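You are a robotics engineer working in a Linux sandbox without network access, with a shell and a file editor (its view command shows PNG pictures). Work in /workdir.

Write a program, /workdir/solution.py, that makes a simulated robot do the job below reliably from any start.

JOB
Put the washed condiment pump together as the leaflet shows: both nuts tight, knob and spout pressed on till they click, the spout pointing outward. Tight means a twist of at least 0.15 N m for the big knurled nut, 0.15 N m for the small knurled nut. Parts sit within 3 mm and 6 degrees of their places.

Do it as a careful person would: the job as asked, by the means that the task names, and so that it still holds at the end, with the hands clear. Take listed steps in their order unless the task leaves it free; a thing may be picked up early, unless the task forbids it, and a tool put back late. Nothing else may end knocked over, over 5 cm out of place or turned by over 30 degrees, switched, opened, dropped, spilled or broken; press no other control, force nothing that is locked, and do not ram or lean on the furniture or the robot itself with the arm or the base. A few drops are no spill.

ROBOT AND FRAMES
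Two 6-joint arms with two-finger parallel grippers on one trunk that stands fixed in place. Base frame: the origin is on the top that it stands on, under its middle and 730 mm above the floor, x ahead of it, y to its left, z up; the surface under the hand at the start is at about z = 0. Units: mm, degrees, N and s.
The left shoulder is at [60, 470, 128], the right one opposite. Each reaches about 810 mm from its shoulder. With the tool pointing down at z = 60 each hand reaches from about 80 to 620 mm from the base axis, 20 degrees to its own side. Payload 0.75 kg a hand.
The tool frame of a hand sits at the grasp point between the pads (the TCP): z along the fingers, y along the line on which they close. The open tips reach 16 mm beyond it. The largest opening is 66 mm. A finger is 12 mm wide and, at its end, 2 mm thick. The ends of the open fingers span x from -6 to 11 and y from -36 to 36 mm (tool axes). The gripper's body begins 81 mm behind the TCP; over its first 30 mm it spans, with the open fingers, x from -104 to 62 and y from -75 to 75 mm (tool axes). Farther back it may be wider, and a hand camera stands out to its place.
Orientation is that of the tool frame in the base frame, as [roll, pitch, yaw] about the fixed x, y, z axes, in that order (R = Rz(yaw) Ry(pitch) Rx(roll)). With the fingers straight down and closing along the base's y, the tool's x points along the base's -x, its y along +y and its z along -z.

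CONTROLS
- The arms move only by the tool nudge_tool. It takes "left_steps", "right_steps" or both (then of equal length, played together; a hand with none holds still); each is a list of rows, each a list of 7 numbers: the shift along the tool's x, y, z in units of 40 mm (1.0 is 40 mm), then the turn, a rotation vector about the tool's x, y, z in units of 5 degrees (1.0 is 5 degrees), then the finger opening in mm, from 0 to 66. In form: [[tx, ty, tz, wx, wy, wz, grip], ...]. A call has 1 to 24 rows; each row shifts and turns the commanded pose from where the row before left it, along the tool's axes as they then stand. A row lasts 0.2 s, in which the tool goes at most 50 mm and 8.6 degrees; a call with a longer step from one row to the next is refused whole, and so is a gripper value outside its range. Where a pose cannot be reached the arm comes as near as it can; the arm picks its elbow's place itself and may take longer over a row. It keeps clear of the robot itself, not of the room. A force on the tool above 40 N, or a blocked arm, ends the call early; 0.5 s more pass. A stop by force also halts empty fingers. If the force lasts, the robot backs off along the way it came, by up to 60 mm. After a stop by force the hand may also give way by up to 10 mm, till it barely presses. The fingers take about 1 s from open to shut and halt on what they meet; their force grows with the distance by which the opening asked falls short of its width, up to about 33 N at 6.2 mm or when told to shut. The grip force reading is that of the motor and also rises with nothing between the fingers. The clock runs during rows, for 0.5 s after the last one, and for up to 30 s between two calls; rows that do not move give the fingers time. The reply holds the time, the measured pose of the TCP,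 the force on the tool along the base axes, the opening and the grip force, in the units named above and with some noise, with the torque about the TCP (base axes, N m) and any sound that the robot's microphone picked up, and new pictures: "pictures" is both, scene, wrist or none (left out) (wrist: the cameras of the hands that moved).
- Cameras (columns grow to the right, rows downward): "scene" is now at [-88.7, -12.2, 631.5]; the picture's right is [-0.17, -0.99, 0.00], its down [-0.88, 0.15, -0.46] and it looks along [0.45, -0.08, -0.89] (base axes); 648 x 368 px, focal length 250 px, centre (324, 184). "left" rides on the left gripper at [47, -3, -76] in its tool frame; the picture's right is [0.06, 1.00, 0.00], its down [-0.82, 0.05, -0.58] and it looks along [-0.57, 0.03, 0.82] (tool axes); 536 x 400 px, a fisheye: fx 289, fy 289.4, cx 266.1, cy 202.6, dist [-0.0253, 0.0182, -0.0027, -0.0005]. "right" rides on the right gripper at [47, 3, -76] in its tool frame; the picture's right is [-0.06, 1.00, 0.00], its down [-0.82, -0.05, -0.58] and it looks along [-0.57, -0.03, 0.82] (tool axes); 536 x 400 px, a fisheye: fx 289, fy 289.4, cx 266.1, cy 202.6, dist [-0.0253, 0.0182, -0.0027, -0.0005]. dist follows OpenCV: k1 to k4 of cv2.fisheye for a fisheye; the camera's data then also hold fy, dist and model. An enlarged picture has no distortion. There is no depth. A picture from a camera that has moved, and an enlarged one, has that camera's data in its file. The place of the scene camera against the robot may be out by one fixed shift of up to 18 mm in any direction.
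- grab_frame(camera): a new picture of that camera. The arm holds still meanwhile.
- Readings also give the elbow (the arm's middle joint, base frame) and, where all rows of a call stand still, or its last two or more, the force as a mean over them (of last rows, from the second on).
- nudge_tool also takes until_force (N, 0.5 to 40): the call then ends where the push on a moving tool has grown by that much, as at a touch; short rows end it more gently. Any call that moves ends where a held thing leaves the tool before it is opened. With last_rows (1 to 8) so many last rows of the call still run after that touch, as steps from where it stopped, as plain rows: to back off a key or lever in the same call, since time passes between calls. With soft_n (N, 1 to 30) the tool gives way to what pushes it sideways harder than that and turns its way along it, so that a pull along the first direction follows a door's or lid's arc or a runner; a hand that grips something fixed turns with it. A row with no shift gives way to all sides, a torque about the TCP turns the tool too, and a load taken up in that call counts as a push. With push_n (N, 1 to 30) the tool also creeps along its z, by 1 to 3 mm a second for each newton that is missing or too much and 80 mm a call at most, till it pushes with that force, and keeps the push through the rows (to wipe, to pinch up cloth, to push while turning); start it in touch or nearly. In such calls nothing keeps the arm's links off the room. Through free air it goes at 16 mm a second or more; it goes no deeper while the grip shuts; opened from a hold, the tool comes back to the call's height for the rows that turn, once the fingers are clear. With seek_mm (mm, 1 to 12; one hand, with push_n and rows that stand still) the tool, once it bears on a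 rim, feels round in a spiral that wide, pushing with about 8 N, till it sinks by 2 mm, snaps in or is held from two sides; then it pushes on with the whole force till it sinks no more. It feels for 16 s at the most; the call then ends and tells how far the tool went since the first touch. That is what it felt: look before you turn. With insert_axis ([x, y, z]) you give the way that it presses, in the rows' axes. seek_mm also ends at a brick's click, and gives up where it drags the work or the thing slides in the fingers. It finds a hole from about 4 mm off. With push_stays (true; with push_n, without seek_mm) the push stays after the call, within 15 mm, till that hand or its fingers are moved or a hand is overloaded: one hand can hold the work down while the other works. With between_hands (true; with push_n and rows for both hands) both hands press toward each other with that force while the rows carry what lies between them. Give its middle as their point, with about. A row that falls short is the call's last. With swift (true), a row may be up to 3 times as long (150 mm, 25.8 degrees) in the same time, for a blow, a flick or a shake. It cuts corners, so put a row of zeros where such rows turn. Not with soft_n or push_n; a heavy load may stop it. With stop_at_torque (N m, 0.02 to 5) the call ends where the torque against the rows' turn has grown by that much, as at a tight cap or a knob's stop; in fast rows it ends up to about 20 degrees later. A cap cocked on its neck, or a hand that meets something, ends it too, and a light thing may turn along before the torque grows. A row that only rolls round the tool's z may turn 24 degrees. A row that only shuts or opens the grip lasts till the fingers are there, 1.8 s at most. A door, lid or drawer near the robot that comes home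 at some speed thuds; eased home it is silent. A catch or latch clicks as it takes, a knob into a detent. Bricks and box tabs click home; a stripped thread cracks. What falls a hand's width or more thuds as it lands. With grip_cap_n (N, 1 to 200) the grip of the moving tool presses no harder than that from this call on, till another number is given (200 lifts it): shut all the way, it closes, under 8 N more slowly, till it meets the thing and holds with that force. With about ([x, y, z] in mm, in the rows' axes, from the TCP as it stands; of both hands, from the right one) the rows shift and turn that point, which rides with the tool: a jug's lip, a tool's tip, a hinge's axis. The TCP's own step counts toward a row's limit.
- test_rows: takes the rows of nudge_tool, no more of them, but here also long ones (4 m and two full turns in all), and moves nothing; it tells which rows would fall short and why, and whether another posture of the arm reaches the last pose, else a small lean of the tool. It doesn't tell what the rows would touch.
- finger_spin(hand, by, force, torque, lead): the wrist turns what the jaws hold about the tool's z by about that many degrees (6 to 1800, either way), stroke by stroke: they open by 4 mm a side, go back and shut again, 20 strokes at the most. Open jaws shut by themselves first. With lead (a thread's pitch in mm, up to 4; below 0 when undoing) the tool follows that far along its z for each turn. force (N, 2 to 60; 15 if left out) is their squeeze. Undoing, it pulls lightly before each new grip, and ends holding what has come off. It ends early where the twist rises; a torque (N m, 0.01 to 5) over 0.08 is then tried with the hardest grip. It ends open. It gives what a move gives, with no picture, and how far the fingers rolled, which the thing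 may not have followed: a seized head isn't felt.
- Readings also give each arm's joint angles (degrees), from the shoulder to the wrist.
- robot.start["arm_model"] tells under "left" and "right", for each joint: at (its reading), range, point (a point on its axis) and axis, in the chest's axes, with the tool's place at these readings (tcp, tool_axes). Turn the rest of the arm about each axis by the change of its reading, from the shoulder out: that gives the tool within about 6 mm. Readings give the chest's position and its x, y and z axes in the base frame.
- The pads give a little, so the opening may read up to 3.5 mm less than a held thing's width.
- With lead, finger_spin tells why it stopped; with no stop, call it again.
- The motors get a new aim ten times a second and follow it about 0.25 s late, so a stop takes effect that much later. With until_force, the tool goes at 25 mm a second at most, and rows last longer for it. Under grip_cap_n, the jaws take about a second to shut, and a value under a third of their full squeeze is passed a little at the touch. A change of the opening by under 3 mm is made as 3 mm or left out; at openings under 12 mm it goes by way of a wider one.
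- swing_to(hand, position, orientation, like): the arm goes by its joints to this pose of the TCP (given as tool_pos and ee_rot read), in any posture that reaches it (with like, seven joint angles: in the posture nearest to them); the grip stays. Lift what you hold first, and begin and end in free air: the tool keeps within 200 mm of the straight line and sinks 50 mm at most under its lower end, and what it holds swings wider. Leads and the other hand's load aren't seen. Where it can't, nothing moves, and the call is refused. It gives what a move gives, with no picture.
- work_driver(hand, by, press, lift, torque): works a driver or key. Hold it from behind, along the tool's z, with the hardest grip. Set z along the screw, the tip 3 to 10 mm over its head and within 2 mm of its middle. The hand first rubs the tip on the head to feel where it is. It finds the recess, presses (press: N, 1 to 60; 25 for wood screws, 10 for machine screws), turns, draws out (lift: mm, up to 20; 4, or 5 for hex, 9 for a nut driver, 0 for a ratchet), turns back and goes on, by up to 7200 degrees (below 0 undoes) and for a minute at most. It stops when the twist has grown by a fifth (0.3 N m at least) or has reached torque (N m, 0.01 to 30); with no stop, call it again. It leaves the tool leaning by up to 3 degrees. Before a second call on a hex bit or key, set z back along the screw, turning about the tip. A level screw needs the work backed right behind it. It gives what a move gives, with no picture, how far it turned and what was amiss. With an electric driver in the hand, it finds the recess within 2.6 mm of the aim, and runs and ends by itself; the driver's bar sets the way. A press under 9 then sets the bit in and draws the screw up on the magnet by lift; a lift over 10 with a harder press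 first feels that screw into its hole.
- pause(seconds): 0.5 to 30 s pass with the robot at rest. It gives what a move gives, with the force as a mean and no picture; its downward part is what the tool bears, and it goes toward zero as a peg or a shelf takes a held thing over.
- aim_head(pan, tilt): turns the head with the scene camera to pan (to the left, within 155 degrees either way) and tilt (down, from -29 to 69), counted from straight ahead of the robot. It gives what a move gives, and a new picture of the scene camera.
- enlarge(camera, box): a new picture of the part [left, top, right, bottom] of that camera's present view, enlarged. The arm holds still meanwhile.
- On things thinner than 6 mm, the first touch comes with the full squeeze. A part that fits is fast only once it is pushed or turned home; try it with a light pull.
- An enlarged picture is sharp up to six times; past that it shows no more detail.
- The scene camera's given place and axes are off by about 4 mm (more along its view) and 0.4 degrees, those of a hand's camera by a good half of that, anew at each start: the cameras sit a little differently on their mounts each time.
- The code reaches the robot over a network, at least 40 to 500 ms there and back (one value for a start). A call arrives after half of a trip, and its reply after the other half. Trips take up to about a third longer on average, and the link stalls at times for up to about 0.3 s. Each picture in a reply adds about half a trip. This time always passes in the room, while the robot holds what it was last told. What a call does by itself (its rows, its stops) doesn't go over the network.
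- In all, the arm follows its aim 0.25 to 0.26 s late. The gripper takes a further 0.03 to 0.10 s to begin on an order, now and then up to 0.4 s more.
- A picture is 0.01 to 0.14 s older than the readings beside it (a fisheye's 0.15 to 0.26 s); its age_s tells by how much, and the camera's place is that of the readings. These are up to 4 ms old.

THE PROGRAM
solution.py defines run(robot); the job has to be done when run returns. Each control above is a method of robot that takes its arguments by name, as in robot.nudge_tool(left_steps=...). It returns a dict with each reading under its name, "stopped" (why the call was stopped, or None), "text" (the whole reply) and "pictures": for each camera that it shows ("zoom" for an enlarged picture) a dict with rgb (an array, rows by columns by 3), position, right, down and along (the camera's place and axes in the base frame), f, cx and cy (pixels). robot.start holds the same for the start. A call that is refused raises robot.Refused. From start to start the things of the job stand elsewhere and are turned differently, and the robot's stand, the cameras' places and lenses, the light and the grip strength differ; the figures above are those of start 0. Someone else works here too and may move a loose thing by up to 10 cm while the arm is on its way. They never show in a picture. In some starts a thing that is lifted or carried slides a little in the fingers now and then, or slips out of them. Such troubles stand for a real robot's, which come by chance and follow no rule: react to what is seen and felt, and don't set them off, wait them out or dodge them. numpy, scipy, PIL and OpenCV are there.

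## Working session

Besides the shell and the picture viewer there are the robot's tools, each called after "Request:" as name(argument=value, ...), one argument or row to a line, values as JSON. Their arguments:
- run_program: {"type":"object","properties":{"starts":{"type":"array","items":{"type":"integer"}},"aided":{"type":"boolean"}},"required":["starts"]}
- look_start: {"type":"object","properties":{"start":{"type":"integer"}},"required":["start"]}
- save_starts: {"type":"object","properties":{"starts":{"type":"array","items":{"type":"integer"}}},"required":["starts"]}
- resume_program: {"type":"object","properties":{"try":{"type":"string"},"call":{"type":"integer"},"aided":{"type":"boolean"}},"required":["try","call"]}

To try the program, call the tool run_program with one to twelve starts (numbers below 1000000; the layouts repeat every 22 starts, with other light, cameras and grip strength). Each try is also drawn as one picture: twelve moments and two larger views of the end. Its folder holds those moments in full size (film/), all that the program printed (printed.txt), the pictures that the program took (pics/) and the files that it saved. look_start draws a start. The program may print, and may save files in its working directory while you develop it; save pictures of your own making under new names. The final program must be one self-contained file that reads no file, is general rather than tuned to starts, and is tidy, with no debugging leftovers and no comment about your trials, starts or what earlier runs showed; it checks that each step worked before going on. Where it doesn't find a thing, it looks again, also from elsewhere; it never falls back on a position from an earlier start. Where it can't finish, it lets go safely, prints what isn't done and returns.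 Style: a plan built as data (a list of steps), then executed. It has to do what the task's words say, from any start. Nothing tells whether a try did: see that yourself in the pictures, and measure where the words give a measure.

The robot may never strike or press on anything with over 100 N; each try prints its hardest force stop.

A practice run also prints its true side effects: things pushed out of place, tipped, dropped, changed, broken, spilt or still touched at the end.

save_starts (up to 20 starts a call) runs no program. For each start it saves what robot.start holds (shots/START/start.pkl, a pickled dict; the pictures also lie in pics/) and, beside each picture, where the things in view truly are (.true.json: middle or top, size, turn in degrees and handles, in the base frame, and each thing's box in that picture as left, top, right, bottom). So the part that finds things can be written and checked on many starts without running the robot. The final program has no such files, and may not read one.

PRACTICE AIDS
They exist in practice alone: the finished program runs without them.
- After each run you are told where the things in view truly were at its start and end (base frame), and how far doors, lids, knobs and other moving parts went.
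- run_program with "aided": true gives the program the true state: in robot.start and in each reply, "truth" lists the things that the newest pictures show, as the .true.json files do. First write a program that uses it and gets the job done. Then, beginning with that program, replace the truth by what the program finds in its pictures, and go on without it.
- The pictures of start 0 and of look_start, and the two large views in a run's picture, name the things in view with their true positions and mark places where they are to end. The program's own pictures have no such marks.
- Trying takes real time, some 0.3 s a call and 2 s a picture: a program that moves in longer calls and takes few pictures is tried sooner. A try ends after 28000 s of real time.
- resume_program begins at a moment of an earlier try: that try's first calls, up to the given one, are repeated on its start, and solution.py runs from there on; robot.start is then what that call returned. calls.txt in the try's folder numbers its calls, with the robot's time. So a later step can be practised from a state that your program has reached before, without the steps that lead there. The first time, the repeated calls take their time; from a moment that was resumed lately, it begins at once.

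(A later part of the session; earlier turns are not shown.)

```bash
cd /workdir; cat src/65_grasps.py
```

```text
# ---------------------------------------------------------------------------
# Choosing grasps and routes.
# ---------------------------------------------------------------------------

Grip = namedtuple("Grip", "width heights spins tilts lean")
Grip.__doc__ = """How a part is held: across this width, at one of these heights on its axis (the first
is best), turned by one of the spins round that axis and tilted about the jaws' line, best by lean."""
ROUND, WIDE, ANY = tuple(range(0, 360, 15)), tuple(range(-60, 61, 10)), tuple(range(-180, 180, 10))
GRIPS = {
    "inlet ball": Grip(19, (10.5, 12), ROUND, WIDE, 10),
    "outlet ball": Grip(14, (9, 10), ROUND, WIDE, 10),
    "spring": Grip(28, (48, 42, 53), ROUND, WIDE, 15),
    "plunger": Grip(11.8, (72, 82, 62), ROUND, WIDE, 15),
    "cover plate": Grip(58, (4,), (0, 180), WIDE, 0),
    "big nut": Grip(47, (11, 14, 7), ROUND, ANY, 15),
    "small nut": Grip(33, (9.5, 11.5), ROUND, WIDE, 15),
    "spout": Grip(29, (20, 14, 26, 9), ROUND + (82, 98, 262, 278), ANY, 15),
    "first collar": Grip(24, (10, 12), ROUND, WIDE, 15),
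    "second collar": Grip(24, (10, 12), ROUND, WIDE, 15),
    "knob": Grip(37.6, (19, 22), ROUND, ANY, 15),
}
UNSYMMETRIC = ("cover plate", "spout")
REVERSIBLE = ("spring", "small nut", "first collar", "second collar", "cover plate")
BITE = 6.0
BACK_OFF = 55.0
RELAY = 5.5
Choice = namedtuple("Choice", "cost arm thing grasp opening goal")
NO_CHOICE = Choice(np.inf, None, None, None, None, None)


def cheapest(choices):
    return min([NO_CHOICE, *choices], key=lambda choice: choice.cost)


def jaw_opening(name, gap):
    return int(min(GRIPS[name].width + 2 * gap, WIDEST))


@functools.lru_cache(maxsize=None)
def grasps(name):
    """The tool's poses in the part's frame, by height, tilt and spin, and what each costs."""
    grip, cloud = GRIPS[name], KINDS[name].thing.cloud
    jutting = cloud[np.hypot(*cloud[:, :2].T) > grip.width / 2 + 2] if name in ("spout", "plunger") else cloud[:0]
    poses = np.zeros((len(grip.heights), len(grip.tilts), len(grip.spins), 4, 4))
    costs = np.zeros(poses.shape[:3])
    for i, j, k in np.ndindex(costs.shape):
        R = turn(Z * grip.spins[k]) @ turn(Y * -grip.tilts[j]) @ DOWN
        T = poses[i, j, k] = frame(grip.heights[i] * Z - R @ (PAD + (TIP - BITE) * Z), R)
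        room = min(hand_room(T, jaw_opening(name, gap), jutting) for gap in (0, 4, 8))
        costs[i, j, k] = 0.7 * i + (min(abs(grip.tilts[j] - grip.lean), 70) / 25) ** 2 + cramp(room + 1)
    return poses, costs


def cramp(room):
    """The cost of having so few mm to spare."""
    return np.where(room < 0, np.inf, np.clip(1 - room / 6, 0, 1) ** 2 * 3)


def strain(q):
    """The cost of postures: a stretched elbow, a straight wrist and a rolled forearm serve badly."""
    cost = (np.maximum(75 - q[..., 2], 0) / 15) ** 2 + (np.maximum(40 - q[..., 4], 0) / 12) ** 2 \
        + (q[..., 3] / 70) ** 2 + (np.maximum(np.abs(q[..., 5]) - 130, 0) / 30) ** 2
    return np.nan_to_num(cost, nan=np.inf, posinf=np.inf)


def backed(T, mm):
    return T @ frame(-mm * Z)


def rate(arm, thing, bench, gap, rise=25.0, beads=None):
    """What each grasp of a thing costs where it is. Without beads, only the floor is heeded."""
    poses, costs = grasps(thing.name)
    poses, opening = thing.T @ poses, jaw_opening(thing.name, gap)
    lifted = frame(rise * Z) @ poses
    q = arm.postures(poses)
    costs = costs + np.maximum(strain(q), 0.5 * strain(arm.postures(lifted)))
    costs[~np.isfinite(strain(arm.postures(backed(poses, 30))))] = np.inf
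    viable = np.isfinite(costs)
    costs[viable] += cramp(2 * floor_room(poses[viable], opening, bench))
    if beads is not None:
        tree = cKDTree(beads)
        near = beads[norm(beads - thing.middle, axis=1) < 330]
        for index in zip(*np.nonzero(np.isfinite(costs))):
            costs[index] += cramp(min(hand_room(poses[index], opening, near), hand_room(lifted[index], opening, near),
                                      forearm_room(arm, q[index], tree)))
    return costs


def best_pair(name, here, there):
    """The cheapest grasp that serves in two places: its cost, its index, and its spin's index there."""
    spins = np.broadcast_to(np.arange(here.shape[2]), here.shape)
    if name not in UNSYMMETRIC:
        there, spins = there.min(2, keepdims=True), np.broadcast_to(there.argmin(2)[..., None], here.shape)
    total = here + there - np.nan_to_num(grasps(name)[1], posinf=0)
    index = np.unravel_index(np.argmin(total), total.shape)
    return total[index], index, spins[index]


def ends(thing):
    """The thing, and the same turned over where that makes no difference."""
    flip = about(thing.centre, turn(X * 180))
    return [thing] + [thing.at(thing.T @ flip)] * (thing.name in REVERSIBLE)


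class Planner:
    """spent: the tool's poses in which the present part has been taken to no avail."""

    def __init__(self, arms, bench):
        self.arms, self.bench, self.spent = arms, bench, []

    def picks(self, arm, thing):
        """Ways to take a thing up: (thing, opening, costs of its grasps)."""
        beads, found = self.bench.beads(thing.name), []
        for end in ends(thing):
            poses = end.T @ grasps(thing.name)[0]
            way = np.minimum(np.nan_to_num(np.abs(arm.postures(poses) - arm.q)[..., 3:].sum(-1)) / 30, 1.5)
            again = sum(norm((poses - T)[..., :3, :] * (1, 1, 1, 0.01), axis=(-2, -1)) < 0.8 for T in self.spent)
            for gap, extra in ((8, 0), (4, 1.5)):
                costs = rate(arm, end, self.bench, gap, beads=beads) + extra + way + 2 * again
                found.append((end, jaw_opening(thing.name, gap), costs))
        return [pick for pick in found if np.isfinite(pick[2]).any()]

    @staticmethod
    def choose(arm, picks, goal, there, extra=0.0):
        choices = []
        for thing, opening, here in picks:
            cost, index, spin = best_pair(thing.name, here, there)
            poses = grasps(thing.name)[0]
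            spun = goal.T @ poses[(*index[:2], spin)] @ inverse(poses[index])
            choices.append(Choice(cost + extra, arm, thing, poses[index], opening, spun))
        return cheapest(choices)

    def free_spots(self, name):
        """Places on the table with room all round, that both arms reach."""
        spots = np.array(list(itertools.product(range(120, 330, 30), range(-330, 100, 30), [0])), float)
        beads = np.concatenate([self.bench.beads(name)] + [self.bench.things[board].beads() for board in BOARDS
                                                           if board in self.bench.things])
        room = cKDTree(beads[beads[:, 2] < 140, :2]).query(spots[:, :2])[0]
        reach = norm((spots - self.arms[0].chain.shoulder)[:, :2], axis=1)
        merit = np.minimum(room, 110) - 0.25 * np.abs(reach - 430)
        spots, merit, chosen = spots[room > 60], merit[room > 60], []
        for spot in spots[np.argsort(-merit)]:
            if all(norm(spot - other) > 70 for other in chosen):
                chosen.append(spot)
        return chosen[:4]

    def rests(self, thing):
        return [resting(thing, R, spot) for spot in self.free_spots(thing.name) for R in KINDS[thing.name].steady]

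    def relay(self, name, picks, at_seat, beads):
        """The best way to set a part down elsewhere, from where it can go on to its seat."""
        main, rests = self.arms[0], self.rests(self.bench.things[name])
        tables = [rate(main, rest, self.bench, 6) + RELAY + angle_between(rest.axis, Z) / 60 for rest in rests]
        onward = [best_pair(name, table, at_seat)[0] for table in tables]
        by_way = np.min([at_seat + np.inf] + [table + cost for table, cost in zip(tables, onward)], axis=0)
        onward = [min(cost, best_pair(name, table, by_way)[0]) for table, cost in zip(tables, onward)]

        def transfer(arm, rest, cost, beads=None):
            if beads is not None and np.isfinite(cost):
                cost = max(cost, min(best_pair(name, rate(main, rest, self.bench, 6, beads=beads), there)[0] + RELAY
                                     for there in (at_seat, by_way)))
            return self.choose(arm, picks[arm], rest, rate(arm, rest, self.bench, 6, beads=beads), cost)

        ways = [(arm, *pair) for arm in picks for pair in zip(rests, onward) if picks[arm] and np.isfinite(pair[1])]
        ways.sort(key=lambda way: transfer(*way).cost)
        return cheapest(transfer(*way, beads) for way in ways[:6])

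    def carry(self, arm, goals, gap, rise=25.0):
        """The best way to bring what an arm holds to one of some poses."""
        name, beads = arm.held.name, self.bench.beads()
        poses, costs = grasps(name)
        apart = norm((poses - inverse(arm.held.T))[..., :3, :] * (1, 1, 1, 0.03), axis=(-2, -1)) + 9 * np.isinf(costs)
        picks = [(arm.load, jaw_opening(name, gap), np.where(apart == apart.min(), costs, np.inf))]

        def to(goal, beads=None):
            return self.choose(arm, picks, goal, rate(arm, goal, self.bench, gap, rise, beads))

        goals = sorted((arm.held.at(goal) for goal in goals), key=lambda goal: to(goal).cost)
        return cheapest(to(goal, beads) for goal in goals[:4])

    def plan(self, name, seat, rise):
        """How to take a part up so as to bring it to its seat, or first to a better place on the table.
        Returns the choice and whether its goal is the seat."""
        main, thing, beads = self.arms[0], self.bench.things[name], self.bench.beads(name)
        at_seat = rate(main, thing.at(seat), self.bench, 4, rise, beads)
        picks = {main: self.picks(main, thing)}
        choice = direct = self.choose(main, picks[main], thing.at(seat), at_seat)
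        if direct.cost > 2 * RELAY:
            picks.update({arm: self.picks(arm, thing) for arm in self.arms[1:]})
            choice = cheapest([direct, self.relay(name, picks, at_seat, beads)])
        if choice.cost == np.inf:
            raise Setback(f"there is no room to take hold of the {name}")
        return choice, choice is direct

    def easiest(self, arm, poses, spare):
        """Of some poses of the tool, the one that the arm takes most easily, with so many mm to spare."""
        beads, poses = self.bench.beads(), np.array(poses)
        q = arm.postures(poses)
        costs = strain(q) + np.nan_to_num(np.abs(q - arm.q).sum(-1)) / 100
        costs += cramp(np.array([hand_room(T, round(arm.grip), beads) for T in poses]) - spare)
        if costs.min() == np.inf:
            raise Setback("the arm does not reach there")
        return poses[np.argmin(costs)]

    def route(self, arm, goal):
        """Joint angles along a way to a posture that keeps the hand and its load clear of everything."""
        beads = self.bench.beads()
        tree = cKDTree(beads)

        def room(q):
            T = arm.pose_at(q)
            rooms = [hand_room(T, round(arm.grip if arm.held is None else arm.width), beads),
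                     floor_room(T, round(WIDEST), self.bench), forearm_room(arm, q, tree)]
            if arm.held is not None:
                load = arm.held.moved(T).beads()
                rooms += [tree.query(load)[0].min() - 4, (load[:, 2] - self.bench.floor(load)).min()]
            return min(rooms)

        begin, ways = arm.q, []
        needs = [(arm.pose_at(q)[:3, 3], room(q)) for q in (begin, goal)]
        for rise, fold in sorted(itertools.product((0, 5, 10, 16, 24, 34), (0, 12, 25)), key=sum):
            offset = vec(0, -rise - fold, fold, 0, 0, 0)
            corners = [begin, begin + offset, goal + offset, goal] if rise + fold else [begin, goal]
            if arm.chain.room(np.array(corners)).min() < 1:
                continue
            fine = [q for a, b in zip(corners, corners[1:]) for q in arm.sweep(a, b, 12.0)]
            slack = min(room(q) - min(25, *(spare - 1 + 0.2 * norm(arm.pose_at(q)[:3, 3] - end) for end, spare in needs))
                        for q in fine)
            ways.append((slack, [q for a, b in zip(corners, corners[1:]) for q in arm.sweep(a, b)]))
            if slack >= 0:
                break
        slack, path = max(ways, key=lambda way: way[0], default=(-np.inf, None))
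        if slack < -10:
            raise Setback("there is no clear way for the arm")
        return path


def resting(thing, R, spot):
    """The thing in this rotation, lying on the level of a spot with its middle over it."""
    middle = R @ thing.centre
    return thing.at(frame(spot - (*middle[:2], (thing.cloud @ R.T)[:, 2].min()), R))
```

```bash
cd /workdir; cat src/75_eyes.py src/80_hands.py
```

```text
# ---------------------------------------------------------------------------
# Keeping the bench up to date by what the cameras show.
# ---------------------------------------------------------------------------

SURE, PLAIN = 0.5, 0.7


def level(T):
    """The pose stood upright on the table."""
    return frame(T[:3, 3] * (1, 1, 0), turn(Z * bearing(T[:3, 0])))


def carried(old, new):
    """The motion from one pose of a part to another, less the spin where that is of no account."""
    if old.name in UNSYMMETRIC:
        return new.T @ inverse(old.T)
    return shifted(about(old.middle, turn_onto(old.axis, new.axis)), new.middle - old.middle)


def along_axes(R, shifts, turns):
    """A doubt with these scatters along and round the axes of R."""
    both = block_diag(R, R)
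    return both @ spread(*shifts, *turns) @ both.T


def refit(thing, view, pivot, doubt, hiders, anew=False):
    """The thing where the view shows it, and how well it shows. Where it shows poorly, the doubt is
    widened. A spring has to be tried in several spins."""
    spring, trials = thing.name == "spring", []
    loose = np.r_[0 * Z, thing.axis] * (10 if spring else 0)
    for factor, handicap in ((1, 0), (9, 0.08)):
        for spin in range(0, 360, 40) if spring and (anew or handicap) else (0,):
            spun = thing.moved(about(thing.middle, turn(thing.axis * spin)))
            found = sight([spun], view, pivot, factor * doubt + thing.doubt + np.outer(loose, loose), hiders)
            seen = spun.moved(found.move)
            trials.append((seen, view.agreement([seen], hiders), handicap))
        seen, score, _ = max(trials, key=lambda trial: trial[1] - trial[2])
        if score > SURE + 0.1:
            break
    seen.doubt = thing.doubt / 3
    return seen, score


class Eyes:
    def __init__(self, link, bench):
        self.link, self.bench, self.head = link, bench, None

    @staticmethod
    def hiders(arm):
        return [arm.fingers] + ([] if arm.held is None else [arm.load])

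    def overview(self):
        """The scene camera's picture of the bench: whole, and enlarged."""
        picture = self.link("aim_head", pan=-8, tilt=62)["pictures"]["scene"]
        view = View(picture, self.head)
        if self.head is None:
            locate_camera(view)
            self.head = view.T
        return view, View(mosaic(self.link, picture), self.head)

    def survey(self):
        """Finds all that the scene camera shows, the large and plain things first."""
        whole, enlarged = self.overview()
        Search(whole, self.bench, UPRIGHTS + STAND).find([KINDS[name] for name in LEAFLETS], 0.35)
        search = Search(enlarged, self.bench, UPRIGHTS + STAND)
        for names, sure in ((BOARDS, 0.35), (PARTS[:1], 0.35), (PARTS[1:9], 0.6), (PARTS[1:], 0.35)):
            search.find([KINDS[name] for name in self.bench.lost(names)], sure)
        self.bench.clutter = search.clutter()

    def search(self, view, hiders, names, sure):
        """Those of the named things that a view shows, wherever they were thought to be."""
        search = Search(view, self.bench.without(names), hiders + UPRIGHTS + STAND)
        return search.find([self.bench.kind(name) for name in names], sure)

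    def review(self, view, hiders, wanted=(), sure=0.5):
        """Looks for the wanted things, and for any loose part that does not show where it should."""
        bench, names = self.bench, list(wanted)
        for thing in bench.others(*wanted, *bench.fitted, *BOARDS, *LEAFLETS):
            before = hiders + UPRIGHTS + bench.others(thing.name, *BOARDS)
            shown = len(view.outline([thing], before)[0]) * 4 / view.scale(thing.middle)
            if thing.name in bench.doubted or (shown > 4 * thing.radius and view.best_shift([thing], 5, before)[1] < 0.3):
                names.append(thing.name)
        for thing in self.search(view, hiders, names, sure) if names else ():
            bench.put(thing)

    def take_bearings(self, arm):
        """Sets the arm's idea of its pose right by all that is known on the bench. Returns the picture."""
        view = arm.view()
        arm.calibrate(view, self.bench.others(*self.bench.doubted), self.hiders(arm))
        return view

    def close_look(self, arm, thing, mm):
        """A loose part as it shows within a few times mm of where it is put, and how well."""
        tilt = 0.3 if abs(thing.axis[2]) > 0.9995 else 2 * mm
        doubt = spread(mm, mm, 0.6 + 0.1 * tilt, tilt, tilt, 1.5 * mm)
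        hiders = [arm.fingers] + self.bench.others(thing.name)
        return refit(thing, arm.view(thing.beads()), thing.middle, doubt, hiders, mm > 1)

    def see(self, arm, name, mm, whole=None):
        """Finds a loose part again. If it shows poorly, the whole picture is searched for a better match."""
        trials = [self.close_look(arm, self.bench.things[name], mm)]
        if whole and trials[0][1] < PLAIN:
            trials += [self.close_look(arm, rival, mm) for rival in self.search(whole, [arm.fingers], [name], 0.3)]
        seen, score = max(trials, key=lambda trial: trial[1])
        if score < SURE:
            self.bench.doubted.add(name)
            raise Setback(f"the {name} is not where it was")
        self.bench.put(seen)
        return seen

    def see_load(self, arm, view=None, fresh=False):
        """Finds how a part sits in the fingers: it may have slid up or down, or swung round the pads."""
        load, tool = arm.load, arm.tool
        doubt = along_axes(tool[:3, :3], (0.3, 1.0 if fresh else 0.3, 0.3), (1.0, 2.0, 1.0)) + spread(0, 0, 1.5, 0, 0, 0)
        pivot = apply(tool, PAD + (TIP - BITE) * Z)
        seen, score = refit(load, view or arm.view(load.beads()), pivot, doubt, [arm.fingers] + self.bench.pump)
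        if score < SURE:
            raise Setback(f"the {load.name} has shifted in the fingers")
        arm.held = seen.moved(inverse(tool))

    def see_touching(self, arm, view, lead, height):
        """The same for a part whose point lead is known to bear on a rim at this height."""
        load = arm.load
        point = apply(load.T, lead)
        ray = unit(point - view.eye)
        load = load.at(shifted(load.T, ray * (height - point[2]) / ray[2]))
        doubt = spread(1, 1, 0.1, 0, 0, 0) + along_axes(arm.tool[:3, :3], 0 * Z, (0.3, 0.5, 0.3))
        seen, score = refit(load, view, apply(load.T, lead), doubt, [arm.fingers] + self.bench.pump)
        if score >= SURE:
            arm.held = seen.moved(inverse(arm.tool))

    def see_pump(self, arm, mm=1.0):
        """Finds the pump again, with what is in it. Returns the picture, which also shows the arm's load."""
        body = self.bench.things["body"]
        view = arm.view(np.concatenate([thing.beads() for thing in self.bench.pump + self.hiders(arm)[1:]]))
        back = level(body.T) @ inverse(body.T)
        things = [thing.moved(back) for thing in self.bench.pump]
        for scatter in (mm, 4 * mm):
            doubt = spread(scatter, scatter, 0.5, 0.2, 0.2, 0.7 * scatter)
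            found = sight(things, view, apply(back @ body.T, 100 * Z), doubt, self.hiders(arm))
            if found.share >= 0.35:
                self.bench.move_pump(found.move @ back)
                if "cover plate" in self.bench.fitted:
                    self.see_fitted(arm, view, "cover plate", spread(0.2, 0.2, 0.01, 0.01, 0.01, 0.4))
            if found.share >= 0.35 or found.count <= 100:
                return view
        self.bench.doubted.add("body")
        raise Setback("the pump is not where it was")

    def see_fitted(self, arm, view, name, doubt):
        """Finds how a part stands in the pump. Tells whether it shows."""
        thing = self.bench.things[name]
        seen, score = refit(thing, view, thing.T[:3, 3], doubt, self.hiders(arm) + self.bench.others(name))
        if score >= SURE:
            self.bench.things[name] = seen
        return score >= SURE


# ---------------------------------------------------------------------------
# Handling parts.
# ---------------------------------------------------------------------------

Entry = namedtuple("Entry", "on mouth lead side tilts")
Entry.__doc__ = """A narrow place on a part's way in: its point lead has to meet the point mouth of
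another part, and go over it (side 1) or into it (-1). The tilts are tried in turn; with none, the
place is wide enough to go straight through."""
PARKING = vec(330, 480, 290)
LOOKOUTS = [vec(x, y, 0) for y in (-220, -10, -420, 170) for x in (420, 220)]


class Hands:
    def __init__(self, link, bench):
        self.link, self.bench = link, bench
        self.arms = [Arm(link, "right"), Arm(link, "left")]
        self.main = self.arms[0]
        self.eyes = Eyes(link, bench)
        self.planner = Planner(self.arms, bench)
        self.calibrated = []

    @staticmethod
    def parking(arm):
        return frame(PARKING * (1, np.sign(arm.chain.shoulder[1]), 1), DOWN)

    def wake(self, arm):
        """Raises an arm from wherever it starts and swings it aside."""
        arm.grip = WIDEST
        arm.play([shifted(arm.aim, max(0, PARKING[2] - arm.aim[2, 3]) * Z)])
        arm.swing(self.parking(arm))

    def park(self, arm):
        if norm(difference(arm.tool, self.parking(arm))[:3]) > 60:
            self.move(arm, self.parking(arm))

    def move(self, arm, T):
        goal = arm.postures(T)
        if np.isnan(goal).any():
            raise Setback("the arm does not reach there")
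        arm.follow(self.planner.route(arm, goal))

    def go(self, arm, T):
        """Takes an arm to a pose, with the other one out of its way."""
        self.park(self.arms[arm is self.main])
        if arm not in self.calibrated:
            self.calibrate(arm)
        self.move(arm, T)

    def calibrate(self, arm):
        """Shows the bench to an arm's camera from several sides."""
        side, sure = np.sign(arm.chain.shoulder[1]), False
        tour = (((300, 190, 290), 0, 0), ((330, 130, 250), 80, 0), ((300, 40, 230), 150, 15), ((270, 250, 230), -60, 20))
        for spot, yaw, tilt in tour:
            self.move(arm, frame(vec(*spot) * (1, side, 1), turn(Z * yaw * -side) @ turn(Y * tilt) @ DOWN))
            sure |= arm.calibrate(arm.view(), self.bench.others(), [arm.fingers], (0,) if sure else range(-6, 7, 3))
        if not sure:
            raise Setback(f"the {arm.side} hand's camera does not make out the bench")
        self.calibrated.append(arm)

    def look_at(self, arm, point, mm, slants=(0,), yaws=every(30)):
        """Takes a hand's camera to so far from a point, at one of these slants from the vertical."""
        if arm.held is None:
            arm.grip = WIDEST
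        poses = []
        for yaw, slant, extra in itertools.product(yaws, slants, (0, -12)):
            eye = point + mm * turn(Z * yaw) @ turn(Y * -slant) @ Z
            T = frame(R=turn(Z * yaw) @ DOWN @ turn(Y * (20 - slant + extra)))
            poses.append(shifted(T, eye - apply(T @ arm.mount, 0 * Z)))
        self.go(arm, self.planner.easiest(arm, poses, 8))

    def hunt(self, names):
        """Looks for lost things: where they last were, from the head, and all over the bench."""
        bench = self.bench
        spots = [bench.things[name].middle * (1, 1, 0) for name in names if name in bench.things] + [None] + LOOKOUTS
        for sure, spot in itertools.product((0.5, 0.35), spots):
            if not bench.lost(names):
                return
            if spot is None:
                for arm in self.arms:
                    self.park(arm)
                self.eyes.review(self.eyes.overview()[1], [], bench.lost(names), sure)
                continue
            try:
                self.look_at(self.main, spot, 290, (10, 25, 40))
            except Setback:
                continue
            self.eyes.review(self.eyes.take_bearings(self.main), self.eyes.hiders(self.main), bench.lost(names), sure)
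        if bench.lost(names):
            raise Impasse(f"the {bench.lost(names)[0]} is nowhere to be seen")

    def approach(self, choice):
        """Brings the hand before a part and looks for it there. Returns the pose in which to grasp
        it, or None if it does not lie as was thought."""
        arm, thing = choice.arm, choice.thing
        arm.grip = choice.opening
        self.go(arm, backed(thing.T @ choice.grasp, BACK_OFF))
        view = self.eyes.take_bearings(arm)
        self.eyes.review(view, [arm.fingers])
        found = min(ends(self.eyes.see(arm, thing.name, 2.0, view)), key=lambda end: angle_between(end.axis, thing.axis))
        self.bench.put(found)
        T = carried(thing, found) @ thing.T @ choice.grasp
        change = difference(T, thing.T @ choice.grasp)
        return T if norm(change[:3]) < 7 and norm(change[3:]) < 8 else None

    def pick(self, arm, name, T):
        """Takes a part up, with the tool in this pose."""
        opening = arm.grip
        self.planner.spent.append(T)
        arm.glide(backed(T, 14))
        self.eyes.take_bearings(arm)
        T = carried(self.bench.things[name], self.eyes.see(arm, name, 1.0)) @ T
        arm.glide(backed(T, 3), 5)
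        arm.settle(T, mm=0.8, tries=3)
        arm.set_grip(0)
        if not -4 < arm.width - GRIPS[name].width < 3:
            arm.set_grip(opening)
            self.bench.doubted.add(name)
            raise Setback(f"the fingers did not close on the {name}")
        held = self.bench.things.pop(name).moved(inverse(arm.tool))
        arm.held = held.at(shifted(held.T, -Y * apply(held.T, apply(inverse(held.T), PAD + (TIP - BITE) * Z) * Z)[1]))
        arm.glide(shifted(arm.tool, 25 * Z))
        self.eyes.see_load(arm, fresh=True)

    @staticmethod
    def tool_for(arm, goal, lead=0 * Z, tool=None):
        """The tool's pose that brings the held part's point lead to a pose."""
        tool = arm.tool if tool is None else tool
        load = arm.held.moved(tool)
        R = goal[:3, :3] @ load.T[:3, :3].T if load.name in UNSYMMETRIC else turn_onto(load.axis, goal[:3, 2])
        return frame(goal[:3, 3] + R @ (tool[:3, 3] - apply(load.T, lead)), R @ tool[:3, :3])

    def let_go(self, arm, opening):
        load, arm.held = arm.load, None
        self.bench.put(load)
        arm.set_grip(opening)
        arm.glide(backed(arm.tool, BACK_OFF))

    def put_down(self, choice, look=True):
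        arm = choice.arm
        self.go(arm, shifted(self.tool_for(arm, choice.goal, tool=choice.goal @ choice.grasp), 25 * Z))
        self.eyes.take_bearings(arm)
        if look:
            self.eyes.see_load(arm)
        T = self.tool_for(arm, choice.goal)
        arm.glide(shifted(T, 4 * Z))
        arm.glide(shifted(T, -1 * Z), 2.5, learn=0)
        self.let_go(arm, choice.opening)

    def set_aside(self, arm):
        """Lays what an arm holds on a free spot of the table."""
        choice = self.planner.carry(arm, [rest.T for rest in self.planner.rests(arm.held)], 6)
        if choice is NO_CHOICE:
            raise Setback(f"there is no room to set the {arm.held.name} down")
        self.put_down(choice, look=False)

    def withdraw(self, arm):
        """Lifts a hand clear of what it was at, and finds out whether it has lost its load."""
        if arm.held is None and arm.width > 5:
            arm.set_grip(max(arm.grip, arm.width + 10 * (arm.grip == 0)))
        else:
            arm.rest()
        if arm.held is not None and arm.width < 5:
            load, arm.held = arm.load, None
            self.bench.put(resting(load, KINDS[load.name].steady[0], load.middle * (1, 1, 0)))
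            self.bench.doubted.add(load.name)
        own = np.concatenate([thing.beads() for thing in self.eyes.hiders(arm)])
        beads = self.bench.beads()
        near = beads[cKDTree(own[:, :2]).query(beads[:, :2])[0] < 20]
        rise = near[:, 2].max(initial=BOARD_TOP) + 15 - own[:, 2].min()
        if rise > 0:
            arm.glide(shifted(arm.tool, rise * Z) if arm.held is not None else backed(arm.tool, min(rise, BACK_OFF)), learn=0)

    def mouth(self, entry):
        """Where a part has to enter: upright, and turned like the body."""
        body = self.bench.things["body"].T
        return frame(apply(self.bench.things[entry.on].T, entry.mouth), body[:3, :3])

    def offset(self, arm, entry):
        return apply(arm.load.T, entry.lead) - self.mouth(entry)[:3, 3]

    def look_in(self, arm, entry, lean=0.3):
        """Finds the pump and the held part in one picture."""
        view = self.eyes.see_pump(arm)
        if entry.on != "body":
            self.eyes.see_fitted(arm, view, entry.on, spread(0.1, 0.1, 0.1, lean, lean, 0.01))
        self.eyes.see_load(arm, view)
        return view

    def over(self, arm, entry, height, aside=0.0, tilt=0.0):
        """The tool's pose with the held part over a mouth, and set off and dipped toward the camera."""
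        mouth, near = self.mouth(entry), unit(arm.tool[:3, 0] * (1, 1, 0))
        goal = frame(mouth[:3, 3] + height * Z + aside * near, turn(np.cross(Z, near) * tilt) @ mouth[:3, :3])
        return self.tool_for(arm, goal, entry.lead)

    def enter(self, arm, entry):
        """Gets the held part past a narrow place. Tilted, its low edge passes the rim first, is drawn
        against it, and so leads the rest in."""
        swivel = 0.6 if arm.held.name == "cover plate" else 0.1
        if not entry.tilts:
            self.look_in(arm, entry)
            arm.glide(self.over(arm, entry, 3), 5)
            arm.settle(self.over(arm, entry, 0), apply(arm.held.T, entry.lead), 1.2, swivel)
            return
        for tilt in itertools.islice(itertools.cycle(entry.tilts), 9):
            aside = 1.3 * entry.side * bool(tilt)
            arm.glide(self.over(arm, entry, 9, aside, tilt), 6)
            self.look_in(arm, entry)
            hover = self.over(arm, entry, 4, aside, tilt)
            arm.glide(hover, 2)
            arm.settle(hover, apply(arm.held.T, entry.lead), 0.7, swivel, 2)
            way = ((-1.5, aside, tilt), (-2.5, -0.8 * aside, tilt), (-4, -0.3 * aside, 0), (-5.5, 0, 0))
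            arm.trace([self.over(arm, entry, *stage) for stage in way], 4 if tilt else 2)
            view = self.look_in(arm, entry)
            offset = self.offset(arm, entry)
            if offset[2] < -2.2 and norm(offset[:2]) < 2.5:
                return
            self.eyes.see_touching(arm, view, entry.lead, self.mouth(entry)[2, 3])
        raise Setback(f"the {arm.held.name} does not go in")
```

```bash
cd /workdir; cat src/90_job.py; cat dev/trace.py dev/p7.py dev/dbg.py dev/lib.py dev/show.sh dev/pics.sh
```

```text
# ---------------------------------------------------------------------------
# The steps of the job.
# ---------------------------------------------------------------------------

Fitting = namedtuple("Fitting", "post release rest home entries")
Fitting.__doc__ = """How a part goes in: on which post; at what heights of its foot it is let go, comes
to rest, and is home; and past which narrow places."""
INTO_BARREL = Entry("body", BARREL + 107 * Z, 0 * Z, -1, (0, 0, 5))
OVER_RISER = Entry("body", RISER + 128 * Z, 0 * Z, 1, (8,))
OVER_ROD = Entry("plunger", 97.5 * Z, 0 * Z, 1, (0, 0, 8))
OVER_BARREL = INTO_BARREL._replace(side=1, tilts=(0, 5))
FITTINGS = {
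    "inlet ball": Fitting(BARREL, 106, 18, 18, [INTO_BARREL._replace(tilts=())]),
    "spring": Fitting(BARREL, 68, 18, 18, [INTO_BARREL]),
    "plunger": Fitting(BARREL, 79, 76.2, 76.2, [INTO_BARREL]),
    "cover plate": Fitting(0 * Z, 87, 85, 85, [OVER_ROD._replace(lead=BARREL, tilts=()),
                                               OVER_RISER._replace(lead=RISER, tilts=(0, 0, 4)),
                                               OVER_BARREL._replace(lead=BARREL, tilts=(0, 0, 4))]),
    "small nut": Fitting(RISER, 101, 99, 93, [OVER_RISER]),
    "big nut": Fitting(BARREL, 100, 99, 93, [OVER_ROD._replace(lead=17 * Z), OVER_BARREL]),
    "outlet ball": Fitting(RISER, 127, 117, 117, [OVER_RISER._replace(tilts=())]),
    "spout": Fitting(RISER, 118, 116, 114.5, [OVER_RISER]),
    "first collar": Fitting(BARREL, 116, 114, 114, [OVER_ROD]),
    "second collar": Fitting(BARREL, 131, 129, 129, [OVER_ROD]),
    "knob": Fitting(BARREL, 165, 164.5, 163.5, [OVER_ROD]),
}
PITCH = 2.0
TIGHT = 0.38


class Job:
    def __init__(self, robot):
        self.link, self.bench = Link(robot), Bench()
        self.hands = Hands(self.link, self.bench)
        self.arm, self.eyes, self.planner = self.hands.main, self.hands.eyes, self.hands.planner
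        self.snaps_before = 0

    def place(self, name, height):
        return self.bench.in_pump(FITTINGS[name].post + height * Z)

    def assume(self, name, height):
        self.bench.put(KINDS[name].thing.at(self.place(name, height)))

    def misfit(self, name, height):
        """How far a part lies from its place at this height: a shift and a turn, in the body's axes."""
        thing, place = self.bench.things[name], self.place(name, height)
        return difference(inverse(place) @ carried(thing.at(place), thing) @ place, np.eye(4))

    def find(self, _):
        """Finds the pump's parts, and all that stands near them."""
        for arm in self.hands.arms:
            self.hands.wake(arm)
        self.eyes.survey()
        self.hands.hunt(PARTS)

    def fetch(self, name, rise):
        """Gets a part into the main hand, if need be by way of the table or the other hand."""
        hands = self.hands
        for _ in range(8):
            hands.hunt(["body", name])
            choice, direct = self.planner.plan(name, self.place(name, FITTINGS[name].release), rise)
            T = hands.approach(choice)
            if T is not None:
                hands.pick(choice.arm, name, T)
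                if direct:
                    return
                hands.put_down(choice)
        raise Setback(f"the {name} cannot be got hold of")

    def put_in(self, name):
        """Brings a part to its post, lets it go there, and sees that it has come to rest."""
        hands, arm, fitting = self.hands, self.arm, FITTINGS[name]
        if name not in self.bench.fitted:
            self.snaps_before = self.link.snaps
            first = fitting.entries[0]
            rise = hands.mouth(first)[2, 3] + 20 - fitting.release
            if arm.held is None:
                self.fetch(name, rise)
            hands.hunt(["body"])
            choice = self.planner.carry(arm, [self.place(name, fitting.release)], 4, rise)
            if choice is NO_CHOICE:
                raise Setback(f"the {name} cannot be put in as it is held")
            T = hands.tool_for(arm, choice.goal, tool=choice.goal @ choice.grasp)
            beyond = -unit(T[:3, 0] * (1, 1, 0)) * (GRIPS[name].width / 2 + 5) * (name != "cover plate")
            hands.go(arm, shifted(T, rise * Z + beyond))
            self.eyes.take_bearings(arm)
            hands.look_in(arm, first, 1.5)
            if first.lead[2] or not first.tilts:
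                arm.glide(hands.over(arm, first, first.lead[2] + 10))
            for entry in fitting.entries:
                hands.enter(arm, entry)
            arm.glide(hands.tool_for(arm, self.place(name, fitting.release)), 5, learn=0)
            self.bench.fitted.append(name)
            hands.let_go(arm, jaw_opening(name, 4))
        if not self.is_in(name, fitting.rest):
            self.bench.fitted.remove(name)
            self.bench.doubted.add(name)
            raise Setback(f"the {name} has not come to rest in its place")

    def is_in(self, name, height):
        """Looks, from up to three sides, whether a part stands in the pump at this height."""
        if name in ("inlet ball", "spring", "outlet ball"):
            return self.is_down_the_bore(name, height)
        yaw = bearing(-self.arm.tool[:3, 0])
        for side in (0, 120, 240):
            self.assume(name, height)
            if side:
                self.hands.look_at(self.arm, self.bench.things[name].middle, 165, (35,), yaw + side + vec(0, -30, 30))
            view = self.eyes.see_pump(self.arm, 1.5)
            shows = self.eyes.see_fitted(self.arm, view, name, spread(0.3, 0.3, 2, 0.7, 0.7, 3 * (name in UNSYMMETRIC) + 0.01))
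            misfit = self.misfit(name, height)
            if shows and norm(misfit[:3]) < 3 and norm(misfit[3:5]) < 5:
                self.assume(name, height)
                return True
        return False

    def is_down_the_bore(self, name, height):
        self.assume(name, height)
        self.hands.look_at(self.arm, self.place(name, 128)[:3, 3], 125)
        view = self.eyes.see_pump(self.arm, 1.5)
        return True

    def from_above(self, name, height, yaw, point=0 * Z):
        """The pose of the upright tool whose point is on a fitted part's axis, with the tips at a height."""
        R = turn(Z * yaw) @ DOWN
        return frame(apply(self.bench.things[name].T, height * Z) + TIP * Z - R @ point, R)

    def come_down(self, name, height, opening, yaws, point=0 * Z):
        """Takes the upright tool down to a fitted part. Returns its yaw."""
        arm, top = self.arm, KINDS[name].thing.cloud[:, 2].max()
        arm.grip = opening
        T = self.planner.easiest(arm, [self.from_above(name, height, yaw, point) for yaw in yaws], -6)
        above = shifted(T, (top + 15 - height) * Z)
        self.hands.go(arm, above)
        self.eyes.take_bearings(arm)
        self.eyes.see_pump(arm)
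        yaw = bearing(-T[:3, 0])
        arm.glide(self.from_above(name, height + 3, yaw, point))
        arm.settle(self.from_above(name, height, yaw, point), point, 1.0, tries=3)
        return yaw

    def screw(self, name):
        """Turns a nut down, stroke by stroke, till it is tight."""
        arm, fitting, opening = self.arm, FITTINGS[name], jaw_opening(name, 5)
        tips = GRIPS[name].heights[0] - BITE + 1
        self.come_down(name, tips, opening, every(30))
        for _ in range(9):
            arm.roll(-140 - arm.q[5])
            self.eyes.see_pump(arm, 1.5)
            arm.settle(self.from_above(name, tips, bearing(-arm.tool[:3, 0])), 0 * Z, 0.8, tries=3)
            arm.set_grip(0)
            if abs(arm.width - GRIPS[name].width) > 4:
                raise Setback(f"the fingers did not close on the {name}")
            left = self.misfit(name, fitting.home)[2]
            stopped = arm.roll(280, 23 if left > PITCH else 6, stop_at_torque=0.12)
            tight = stopped and self.tighten()
            self.assume(name, fitting.home + max(left - PITCH * (arm.q[5] + 140) / 360, 0))
            arm.rest()
            arm.set_grip(opening)
            if tight:
                arm.glide(shifted(arm.tool, 30 * Z))
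                if not self.is_in(name, fitting.home):
                    raise Setback(f"the {name} is stuck above its seat")
                return
        raise Setback(f"the {name} does not get tight")

    def tighten(self):
        """Twists the gripped nut a little further, holding the pump down by it. Tells whether it resists."""
        arm = self.arm
        arm.bear_down(arm.q, 8)
        for _ in range(8):
            arm.roll(2)
            if arm.reading("moment")[2] > TIGHT:
                return True
        return False

    def point_outward(self, name):
        """Turns the spout till it points away from the barrel."""
        arm, rest = self.arm, FITTINGS[name].rest
        for _ in range(5):
            yaws = bearing(self.bench.things["body"].T[:3, 0]) + vec(0, 180)
            self.hands.look_at(arm, apply(self.bench.things[name].T, (20, 0, 30)), 150, (10,), yaws)
            if not self.eyes.see_fitted(arm, self.eyes.see_pump(arm), name, spread(0.2, 0.2, 0.5, 0.3, 0.3, 4)):
                raise Setback(f"the {name} does not show")
            astray = self.misfit(name, rest)[5]
            if abs(astray) < 2:
                return
            self.come_down(name, 18, jaw_opening(name, 6), yaws + astray)
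            arm.set_grip(0)
            arm.roll(astray, 1.5)
            arm.set_grip(jaw_opening(name, 6))
            self.assume(name, rest)
            arm.glide(shifted(arm.tool, 35 * Z))
        raise Setback(f"the {name} does not stay pointing outward")

    def press(self, name):
        """Presses on a part with the shut fingers, harder and harder, till it clicks."""
        arm, fitting = self.arm, FITTINGS[name]
        top = apply(KINDS[name].thing.T, KINDS[name].thing.shapes[0].high * Z)[2]
        if self.link.snaps == self.snaps_before:
            yaw = self.come_down(name, top + 3, 0, every(30), PAD)
            q = arm.postures(self.from_above(name, top, yaw, PAD))
            for newtons in range(6, 37, 3):
                arm.bear_down(q, newtons)
                if self.link.snaps > self.snaps_before or arm.reading("ft_force")[2] > 33:
                    break
            arm.bear_down(q, 3)
            arm.glide(shifted(arm.tool, 35 * Z), learn=0)
            arm.set_grip(WIDEST)
        if self.link.snaps == self.snaps_before:
            raise Setback(f"the {name} has not clicked")
        if not self.is_in(name, fitting.home):
            raise Setback(f"the {name} does not sit as it should")

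    def stand_clear(self, _):
        for arm in self.hands.arms:
            self.hands.park(arm)

    def recover(self, keep):
        """Gets the hands clear after a setback. The main hand may keep its load for another try."""
        for arm in self.hands.calibrated:
            self.hands.withdraw(arm)
            if arm.held is not None and not (keep and arm is self.arm):
                self.hands.hunt(["body"])
                self.hands.set_aside(arm)

    def carry_out(self, step):
        self.planner.spent.clear()
        for attempt in range(TRIES):
            try:
                if attempt:
                    self.recover(keep=attempt % 2)
                return step.action(self, step.part)
            except Setback as setback:
                print(f"{step.words}: {setback}")
        raise Impasse(f"{TRIES} tries have failed")

    def give_up(self):
        """Lets go of everything as safely as can be, and takes the hands away."""
        for ending in (lambda: self.recover(keep=False),) * 2 + (lambda: self.stand_clear(None),):
            with contextlib.suppress(Setback, Impasse):
                ending()


# ---------------------------------------------------------------------------
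# The plan, in the leaflet's order.
# ---------------------------------------------------------------------------

TRIES = 10
Step = namedtuple("Step", "words action part")
PLAN = [
    Step("find the parts", Job.find, None),
    Step("put the inlet ball into the barrel", Job.put_in, "inlet ball"),
    Step("put the spring into the barrel", Job.put_in, "spring"),
    Step("put the plunger into the barrel", Job.put_in, "plunger"),
    Step("lay the cover plate on", Job.put_in, "cover plate"),
    Step("put the small nut on the riser", Job.put_in, "small nut"),
    Step("tighten the small nut", Job.screw, "small nut"),
    Step("put the big nut on the barrel", Job.put_in, "big nut"),
    Step("tighten the big nut", Job.screw, "big nut"),
    Step("put the outlet ball into the riser", Job.put_in, "outlet ball"),
    Step("put the spout on the riser", Job.put_in, "spout"),
    Step("point the spout outward", Job.point_outward, "spout"),
    Step("press the spout on", Job.press, "spout"),
    Step("see that the spout points outward", Job.point_outward, "spout"),
    Step("put the first collar on the rod", Job.put_in, "first collar"),
    Step("put the second collar on the rod", Job.put_in, "second collar"),
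    Step("put the knob on the rod", Job.put_in, "knob"),
    Step("press the knob on", Job.press, "knob"),
    Step("take the hands away", Job.stand_clear, None),
]


def run(robot):
    job = Job(robot)
    for number, step in enumerate(PLAN):
        try:
            job.carry_out(step)
        except Impasse as impasse:
            job.give_up()
            print(f"Gave up: {impasse}. Not done:", "; ".join(step.words for step in PLAN[number:]))
            return
    print("The pump is put together.")
import inspect
def trace(cls,name,after):
    f=getattr(cls,name)
    def g(self,*a,**k):
        try: r=f(self,*a,**k)
        except Setback as e:
            if not hasattr(e,'logged'): e.logged=1; log('SETBACK in',name,e)
            raise
        after(self,r,*a,**k); return r
    setattr(cls,name,g)
def caller(n=2): return sys._getframe(n).f_code.co_name
_refit=refit
def refit(thing,view,pivot,doubt,hiders,anew=False):
    r=_refit(thing,view,pivot,doubt,hiders,anew); who=caller()
    if who=='see_fitted' and thing.name=='cover plate' and caller(3)=='see_pump': return r
    log(' ',who,thing.name,'%.2f'%r[1],difference(r[0].T,thing.T),snap(view,[[r[0]],[h for h in hiders if h.name=='fingers']],who+'_'+thing.name,hiders,r[1]<.6))
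    return r
_sight=sight
def sight(things,view,pivot,doubt,hiders=(),rolls=(0,)):
    F=_sight(things,view,pivot,doubt,hiders,rolls); who=caller()
    if who=='see_pump':
        log('  pump %.2f'%F.share,F.count,difference(F.move@frame(pivot),frame(pivot)),snap(view,[[t.moved(F.move) for t in things],list(hiders)],'pump',hiders,F.share<.55 or caller(3)=='is_down_the_bore'))
    if who=='calibrate':
        log('  cal %.2f'%F.share,F.count,difference(inverse(F.move)@view.T,view.T),snap(view,[[t.moved(F.move) for t in things],hiders],'cal',hiders) if F.share<.55 else '')
    return F
_find=Search.find
def find(self,kinds,sure):
    t=time.process_time(); r=_find(self,kinds,sure); self.explain; out=[]
    for x in r: out.append('%s%s %s tilt %.0f a%.2f'%(x.name,'',x.middle.round(0),angle_between(x.axis,Z),self.view.agreement([x],self.hiders+self.bench.others(x.name,*BOARDS))))
    log('FIND',[k.thing.name for k in kinds] if len(kinds)<4 else len(kinds),sure,'%.0fs'%(time.process_time()-t),'->','; '.join(out),snap(self.view,[r,self.bench.others(*[x.name for x in r])],'find',self.hiders,len(r)<len(kinds)<4) if len(kinds)!=8 else ''); return r
Search.find=find
trace(Arm,'inch',lambda self,r,T,point=PAD,*a,**k: log('    inch miss',apply(self.tool,point)-apply(T,point),difference(self.tool,T)[3:],'F',self.reading('ft_force')))
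trace(Arm,'glide',lambda self,r,T,*a,**k: log('    glide miss',difference(self.tool,T),'F',self.reading('ft_force')))
trace(Arm,'set_grip',lambda self,r,o,**k: log('    grip',o,self.width,self.reading('gripper_force')))
trace(Arm,'roll',lambda self,r,d,*a,**k: log('    roll %.0f'%d,r,'j6 %.1f'%self.q[5],self.reading('moment'),self.reading('ft_force')))
trace(Arm,'bear_down',lambda self,r,q,n: log('    bear',n,difference(self.tool,self.pose_at(q)),self.reading('ft_force')))
trace(Hands,'move',lambda self,r,arm,T,*a: log('go',arm.side,arm.q.round(0),'miss',difference(arm.tool,T),'lag',arm.lag))
trace(Hands,'look_in',lambda self,r,arm,entry,*k: log('OFFSET',self.offset(arm,entry),'lean %.1f'%angle_between(arm.load.axis,Z)))
trace(Hands,'withdraw',lambda self,r,arm: log('WITHDRAWN',arm.side,arm.held and arm.held.name))
trace(Hands,'set_aside',lambda self,r,arm: log('SET ASIDE'))
trace(Job,'misfit',lambda self,r,name,h: log('MISFIT',name,r,'body',self.bench.things['body'].T[:2,3],'%.1f'%bearing(self.bench.things['body'].T[:3,0])))
def _plan(self,r,name,*a): c,d=r; log('PLAN',name,'direct' if d else 'relay',c.arm.side,'cost %.1f'%c.cost,'open',c.opening,'tilt',np.degrees(np.arctan2(c.grasp[2,0],-c.grasp[2,2])).round(),c.arm.postures(c.thing.T@c.grasp).round(0),c.arm.postures(c.goal@c.grasp).round(0),c.thing.middle.round(0),c.goal[:3,3].round(0))
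trace(Planner,'plan',_plan)
TRIES=4
_print=print
def print(*a,**k):
    if 'file' not in k: log('PRINT',*a)
    _print(*a,**k)
_carry=Job.carry_out
def carry_out(self,step):
    k=PLAN.index(step); save(k,self); log('STEP',k,step.words,'robot %.0f s'%self.link.now['time_s'])
    try: _carry(self,step)
    except (Setback,Impasse): raise
    except Exception:
        import traceback; log('CRASH',traceback.format_exc()); raise
Job.carry_out=carry_out
trace(Job,'recover',lambda self,r,keep: save('r%d'%NCALL[0],self))

def save(tag,J):
    pk=lambda t: None if t is None else (t.name,t.T,t.doubt); H=J.hands; B=J.bench
    d=dict(arms=[{k:(pk(v) if k=='held' else v) for k,v in a.__dict__.items() if k!='link'} for a in H.arms],things=[pk(t) for t in B.others()],doubted=B.doubted,head=H.eyes.head,
           fitted=B.fitted,clutter=B.clutter,cal=[H.arms.index(a) for a in H.calibrated],n=NCALL[0],now={k:v for k,v in H.link.now.items() if k not in('pictures','truth')},snaps=(J.link.snaps,J.snaps_before))
    for a in d['arms']:
        a['chain']=a['chain'].__dict__; a['lens']=dict(a['lens'].__dict__,image=None,emphasis=None)
    pickle.dump(d,open('state_%s.pkl'%tag,'wb'))
def restore(robot,path):
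    d=pickle.load(open('/workdir/runs/'+path,'rb')); NCALL[0]=d['n']
    def mk(t):
        if t is None: return None
        x=KINDS[t[0]].thing.at(frame(t[1][:3,3],Rotation.from_matrix(t[1][:3,:3]).as_matrix())); x.doubt=t[2]; return x
    link=Link(robot); link.now={**d['now'],**robot.start}; B=Bench(); B.things={t[0]:mk(t) for t in d['things']}; B.fitted=d['fitted']; B.clutter=d['clutter']; B.doubted=d['doubted']
    H=Hands.__new__(Hands); H.link=link; H.bench=B; H.arms=[]
    for a in d['arms']:
        A=Arm.__new__(Arm); A.__dict__=dict(a,link=link); A.chain=Chain.__new__(Chain); A.chain.__dict__=a['chain']; A.lens=View.__new__(View); A.lens.__dict__=a['lens']
        A.held=mk(a['held']); H.arms.append(A)
    H.main=H.arms[0]; H.eyes=Eyes(link,B); H.eyes.head=d['head']; H.planner=Planner(H.arms,B); H.calibrated=[H.arms[i] for i in d['cal']]
    J=Job.__new__(Job); J.link=link; J.bench=B; J.hands=H; J.arm=H.main; J.eyes=H.eyes; J.planner=H.planner; link.snaps,J.snaps_before=d['snaps']
    return J
def resume(robot,folder,tag,first,last=99):
    J=restore(robot,'%s/state_%s.pkl'%(folder,tag))
    for step in PLAN[first:last+1]:
        try: J.carry_out(step)
        except Impasse as e: log('IMPASSE',e); J.give_up(); return
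_is=Job.is_down_the_bore
def run(robot):
    J=Job(robot); J.carry_out(PLAN[0]); H=J.hands
    for n in ('inlet ball','outlet ball'):
        H.look_at(J.arm,J.place(n,128)[:3,3],125); V=J.eyes.see_pump(J.arm); snap(V,[[]],'empty')
    for step in PLAN[1:]: J.carry_out(step)
import pickle, time, sys, os
from PIL import Image
np.set_printoptions(precision=2,suppress=True,linewidth=200)
LOG=open('log.txt','a'); T0=time.time(); NCALL=[0]; NPIC=[0]
def log(*a): print('[%d %.0fs]'%(NCALL[0],time.time()-T0),*a,file=LOG,flush=True)
_call=Link.__call__
def _logged(self,control,**k):
    r=_call(self,control,**k); NCALL[0]+=1
    if r.get('stopped'): log('STOPPED',control,r['stopped'])
    for line in r['text'].split('\n'):
        if not line.startswith(('left','right','chest','head pan','time_s')) and 'times; it has' not in line and line.strip(): log('TEXT',control,line)
    return r
Link.__call__=_logged
def snap(view,groups,tag,hiders=(),keep=True):
    im=np.clip(view.image,0,255).astype(np.uint8).copy()
    for things,color in zip(groups,[(255,0,255),(0,255,0),(255,255,0)]):
        if not things: continue
        for p in view.outline(things,[h for h in hiders if h not in things],6.0)[1]:
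            cv2.circle(im,(int(p[0]*16),int(p[1]*16)),14,color,-1,cv2.LINE_AA,4)
    NPIC[0]+=1; name='d%03d_%s.jpg'%(NPIC[0],tag.replace(' ','_')); Image.fromarray(im).save(name,quality=88)
    if not keep: return name
    d=dict(view.__dict__,fields={},emphasis=None); d['image']=np.clip(view.image*256,0,65535).astype(np.uint16)
    pickle.dump((d,[[(t.name,t.T) for t in g] for g in groups],[(t.name,t.T,getattr(t,'opening',None)) for t in hiders]),open(name[:4]+'.pkl','wb')); return name

_jaws=jaws
def jaws(o):
    t=_jaws(o); t.opening=o; return t
import glob, pickle, json, sys, os, time
for _f in sorted(glob.glob('/workdir/src/[0-9]*.py')):
    exec(compile(open(_f).read(), _f, 'exec'), globals())
from PIL import Image
sys.path.insert(0,'/workdir/dev')
from mont import mont
np.set_printoptions(precision=2,suppress=True,linewidth=170)
def draw(view, things, hiders=(), up=1, crop=None, color=(255,0,255), spacing=4.0, base=None):
    im=np.clip(view.image,0,255).astype(np.uint8) if base is None else base
    _,px,_=view.outline(things,hiders,spacing)
    o=np.zeros(2)
    if crop is not None and len(px):
        lo=np.maximum(px.min(0)-crop,0).astype(int); hi=(px.max(0)+crop).astype(int)
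        im=im[lo[1]:hi[1],lo[0]:hi[0]]; o=lo
    im=cv2.resize(im,None,fx=up,fy=up,interpolation=cv2.INTER_CUBIC)
    for p in px:
        q=((p-o+0.5)*up-0.5)*16
        cv2.circle(im,(int(q[0]),int(q[1])),14,color,-1,cv2.LINE_AA,4)
    return im
def survey_rec(s):
    d=glob.glob(f'/workdir/runs/00[78]_start{s}')[0]
    L=pickle.load(open(d+'/rec.pkl','rb'))
    truth={}
    for n,k,r in L:
        for o in r.get('truth',[]) or []: truth[(o['name'],tuple(o['centre']))]=o
    scene=[r for n,k,r in L if n=='aim_head'][0]['pictures']['scene']
    zooms=[r['pictures']['zoom'] for n,k,r in L if n=='enlarge']
    return scene,zooms,list(truth.values())
def mosaic_of(scene,zooms):
    tiles=[]
    for z in zooms[:9]:
        k=z['f']/scene['f']; u=int(round(scene['cx']-z['cx']/k)); v=int(round(scene['cy']-z['cy']/k))
        ref=scene['rgb'][v:v+92,u:u+162].astype(np.float32); small=cv2.resize(z['rgb'],(162,92),interpolation=cv2.INTER_AREA).astype(np.float32)
        ok=(ref.max(2)<240)&(ref.min(2)>30)
        g=np.median(ref[ok]/np.maximum(small[ok],1),axis=0)
        tiles.append(np.clip(z['rgb']*g,0,255).astype(np.uint8))
    M=np.vstack([np.hstack(tiles[3*i:3*i+3]) for i in range(3)])
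    return dict(zooms[0],rgb=M)

def load_view(run,k):
    d,groups,hid=pickle.load(open(glob.glob(f'/workdir/runs/{run:03d}_*/d{k:03d}.pkl')[0],'rb'))
    V=View.__new__(View); V.__dict__=d; V.image=d['image'].astype(np.float32)/256; V.emphasis=np.ones(V.image.shape[:2],np.float32)
    mk=lambda n,T,o=None: (jaws(o) if n=='fingers' else KINDS[n].thing).at(T)
    return V,[[mk(*t) for t in g if t[0] in KINDS] for g in groups],[mk(*t) for t in hid if t[0] in KINDS or t[0]=='fingers']
#!/bin/bash
# show.sh run 'grep -v pattern' ; pics.sh run cols files...
cd /workdir/runs/$1*; grep -v 'grab_frame taken' log.txt | grep -vE "${2:-zzzz}" | sed -E 's/ +/ /g; s/\[ /[/g; s/ \]/]/g' | cut -c1-200
#!/bin/bash
cd /workdir/runs/$1*; c=$2; shift; shift; f=""; for k in "$@"; do f="$f $(ls d$(printf %03d $k)_*.jpg)"; done; python /workdir/dev/mont.py /workdir/pics/a.png $c $f
```

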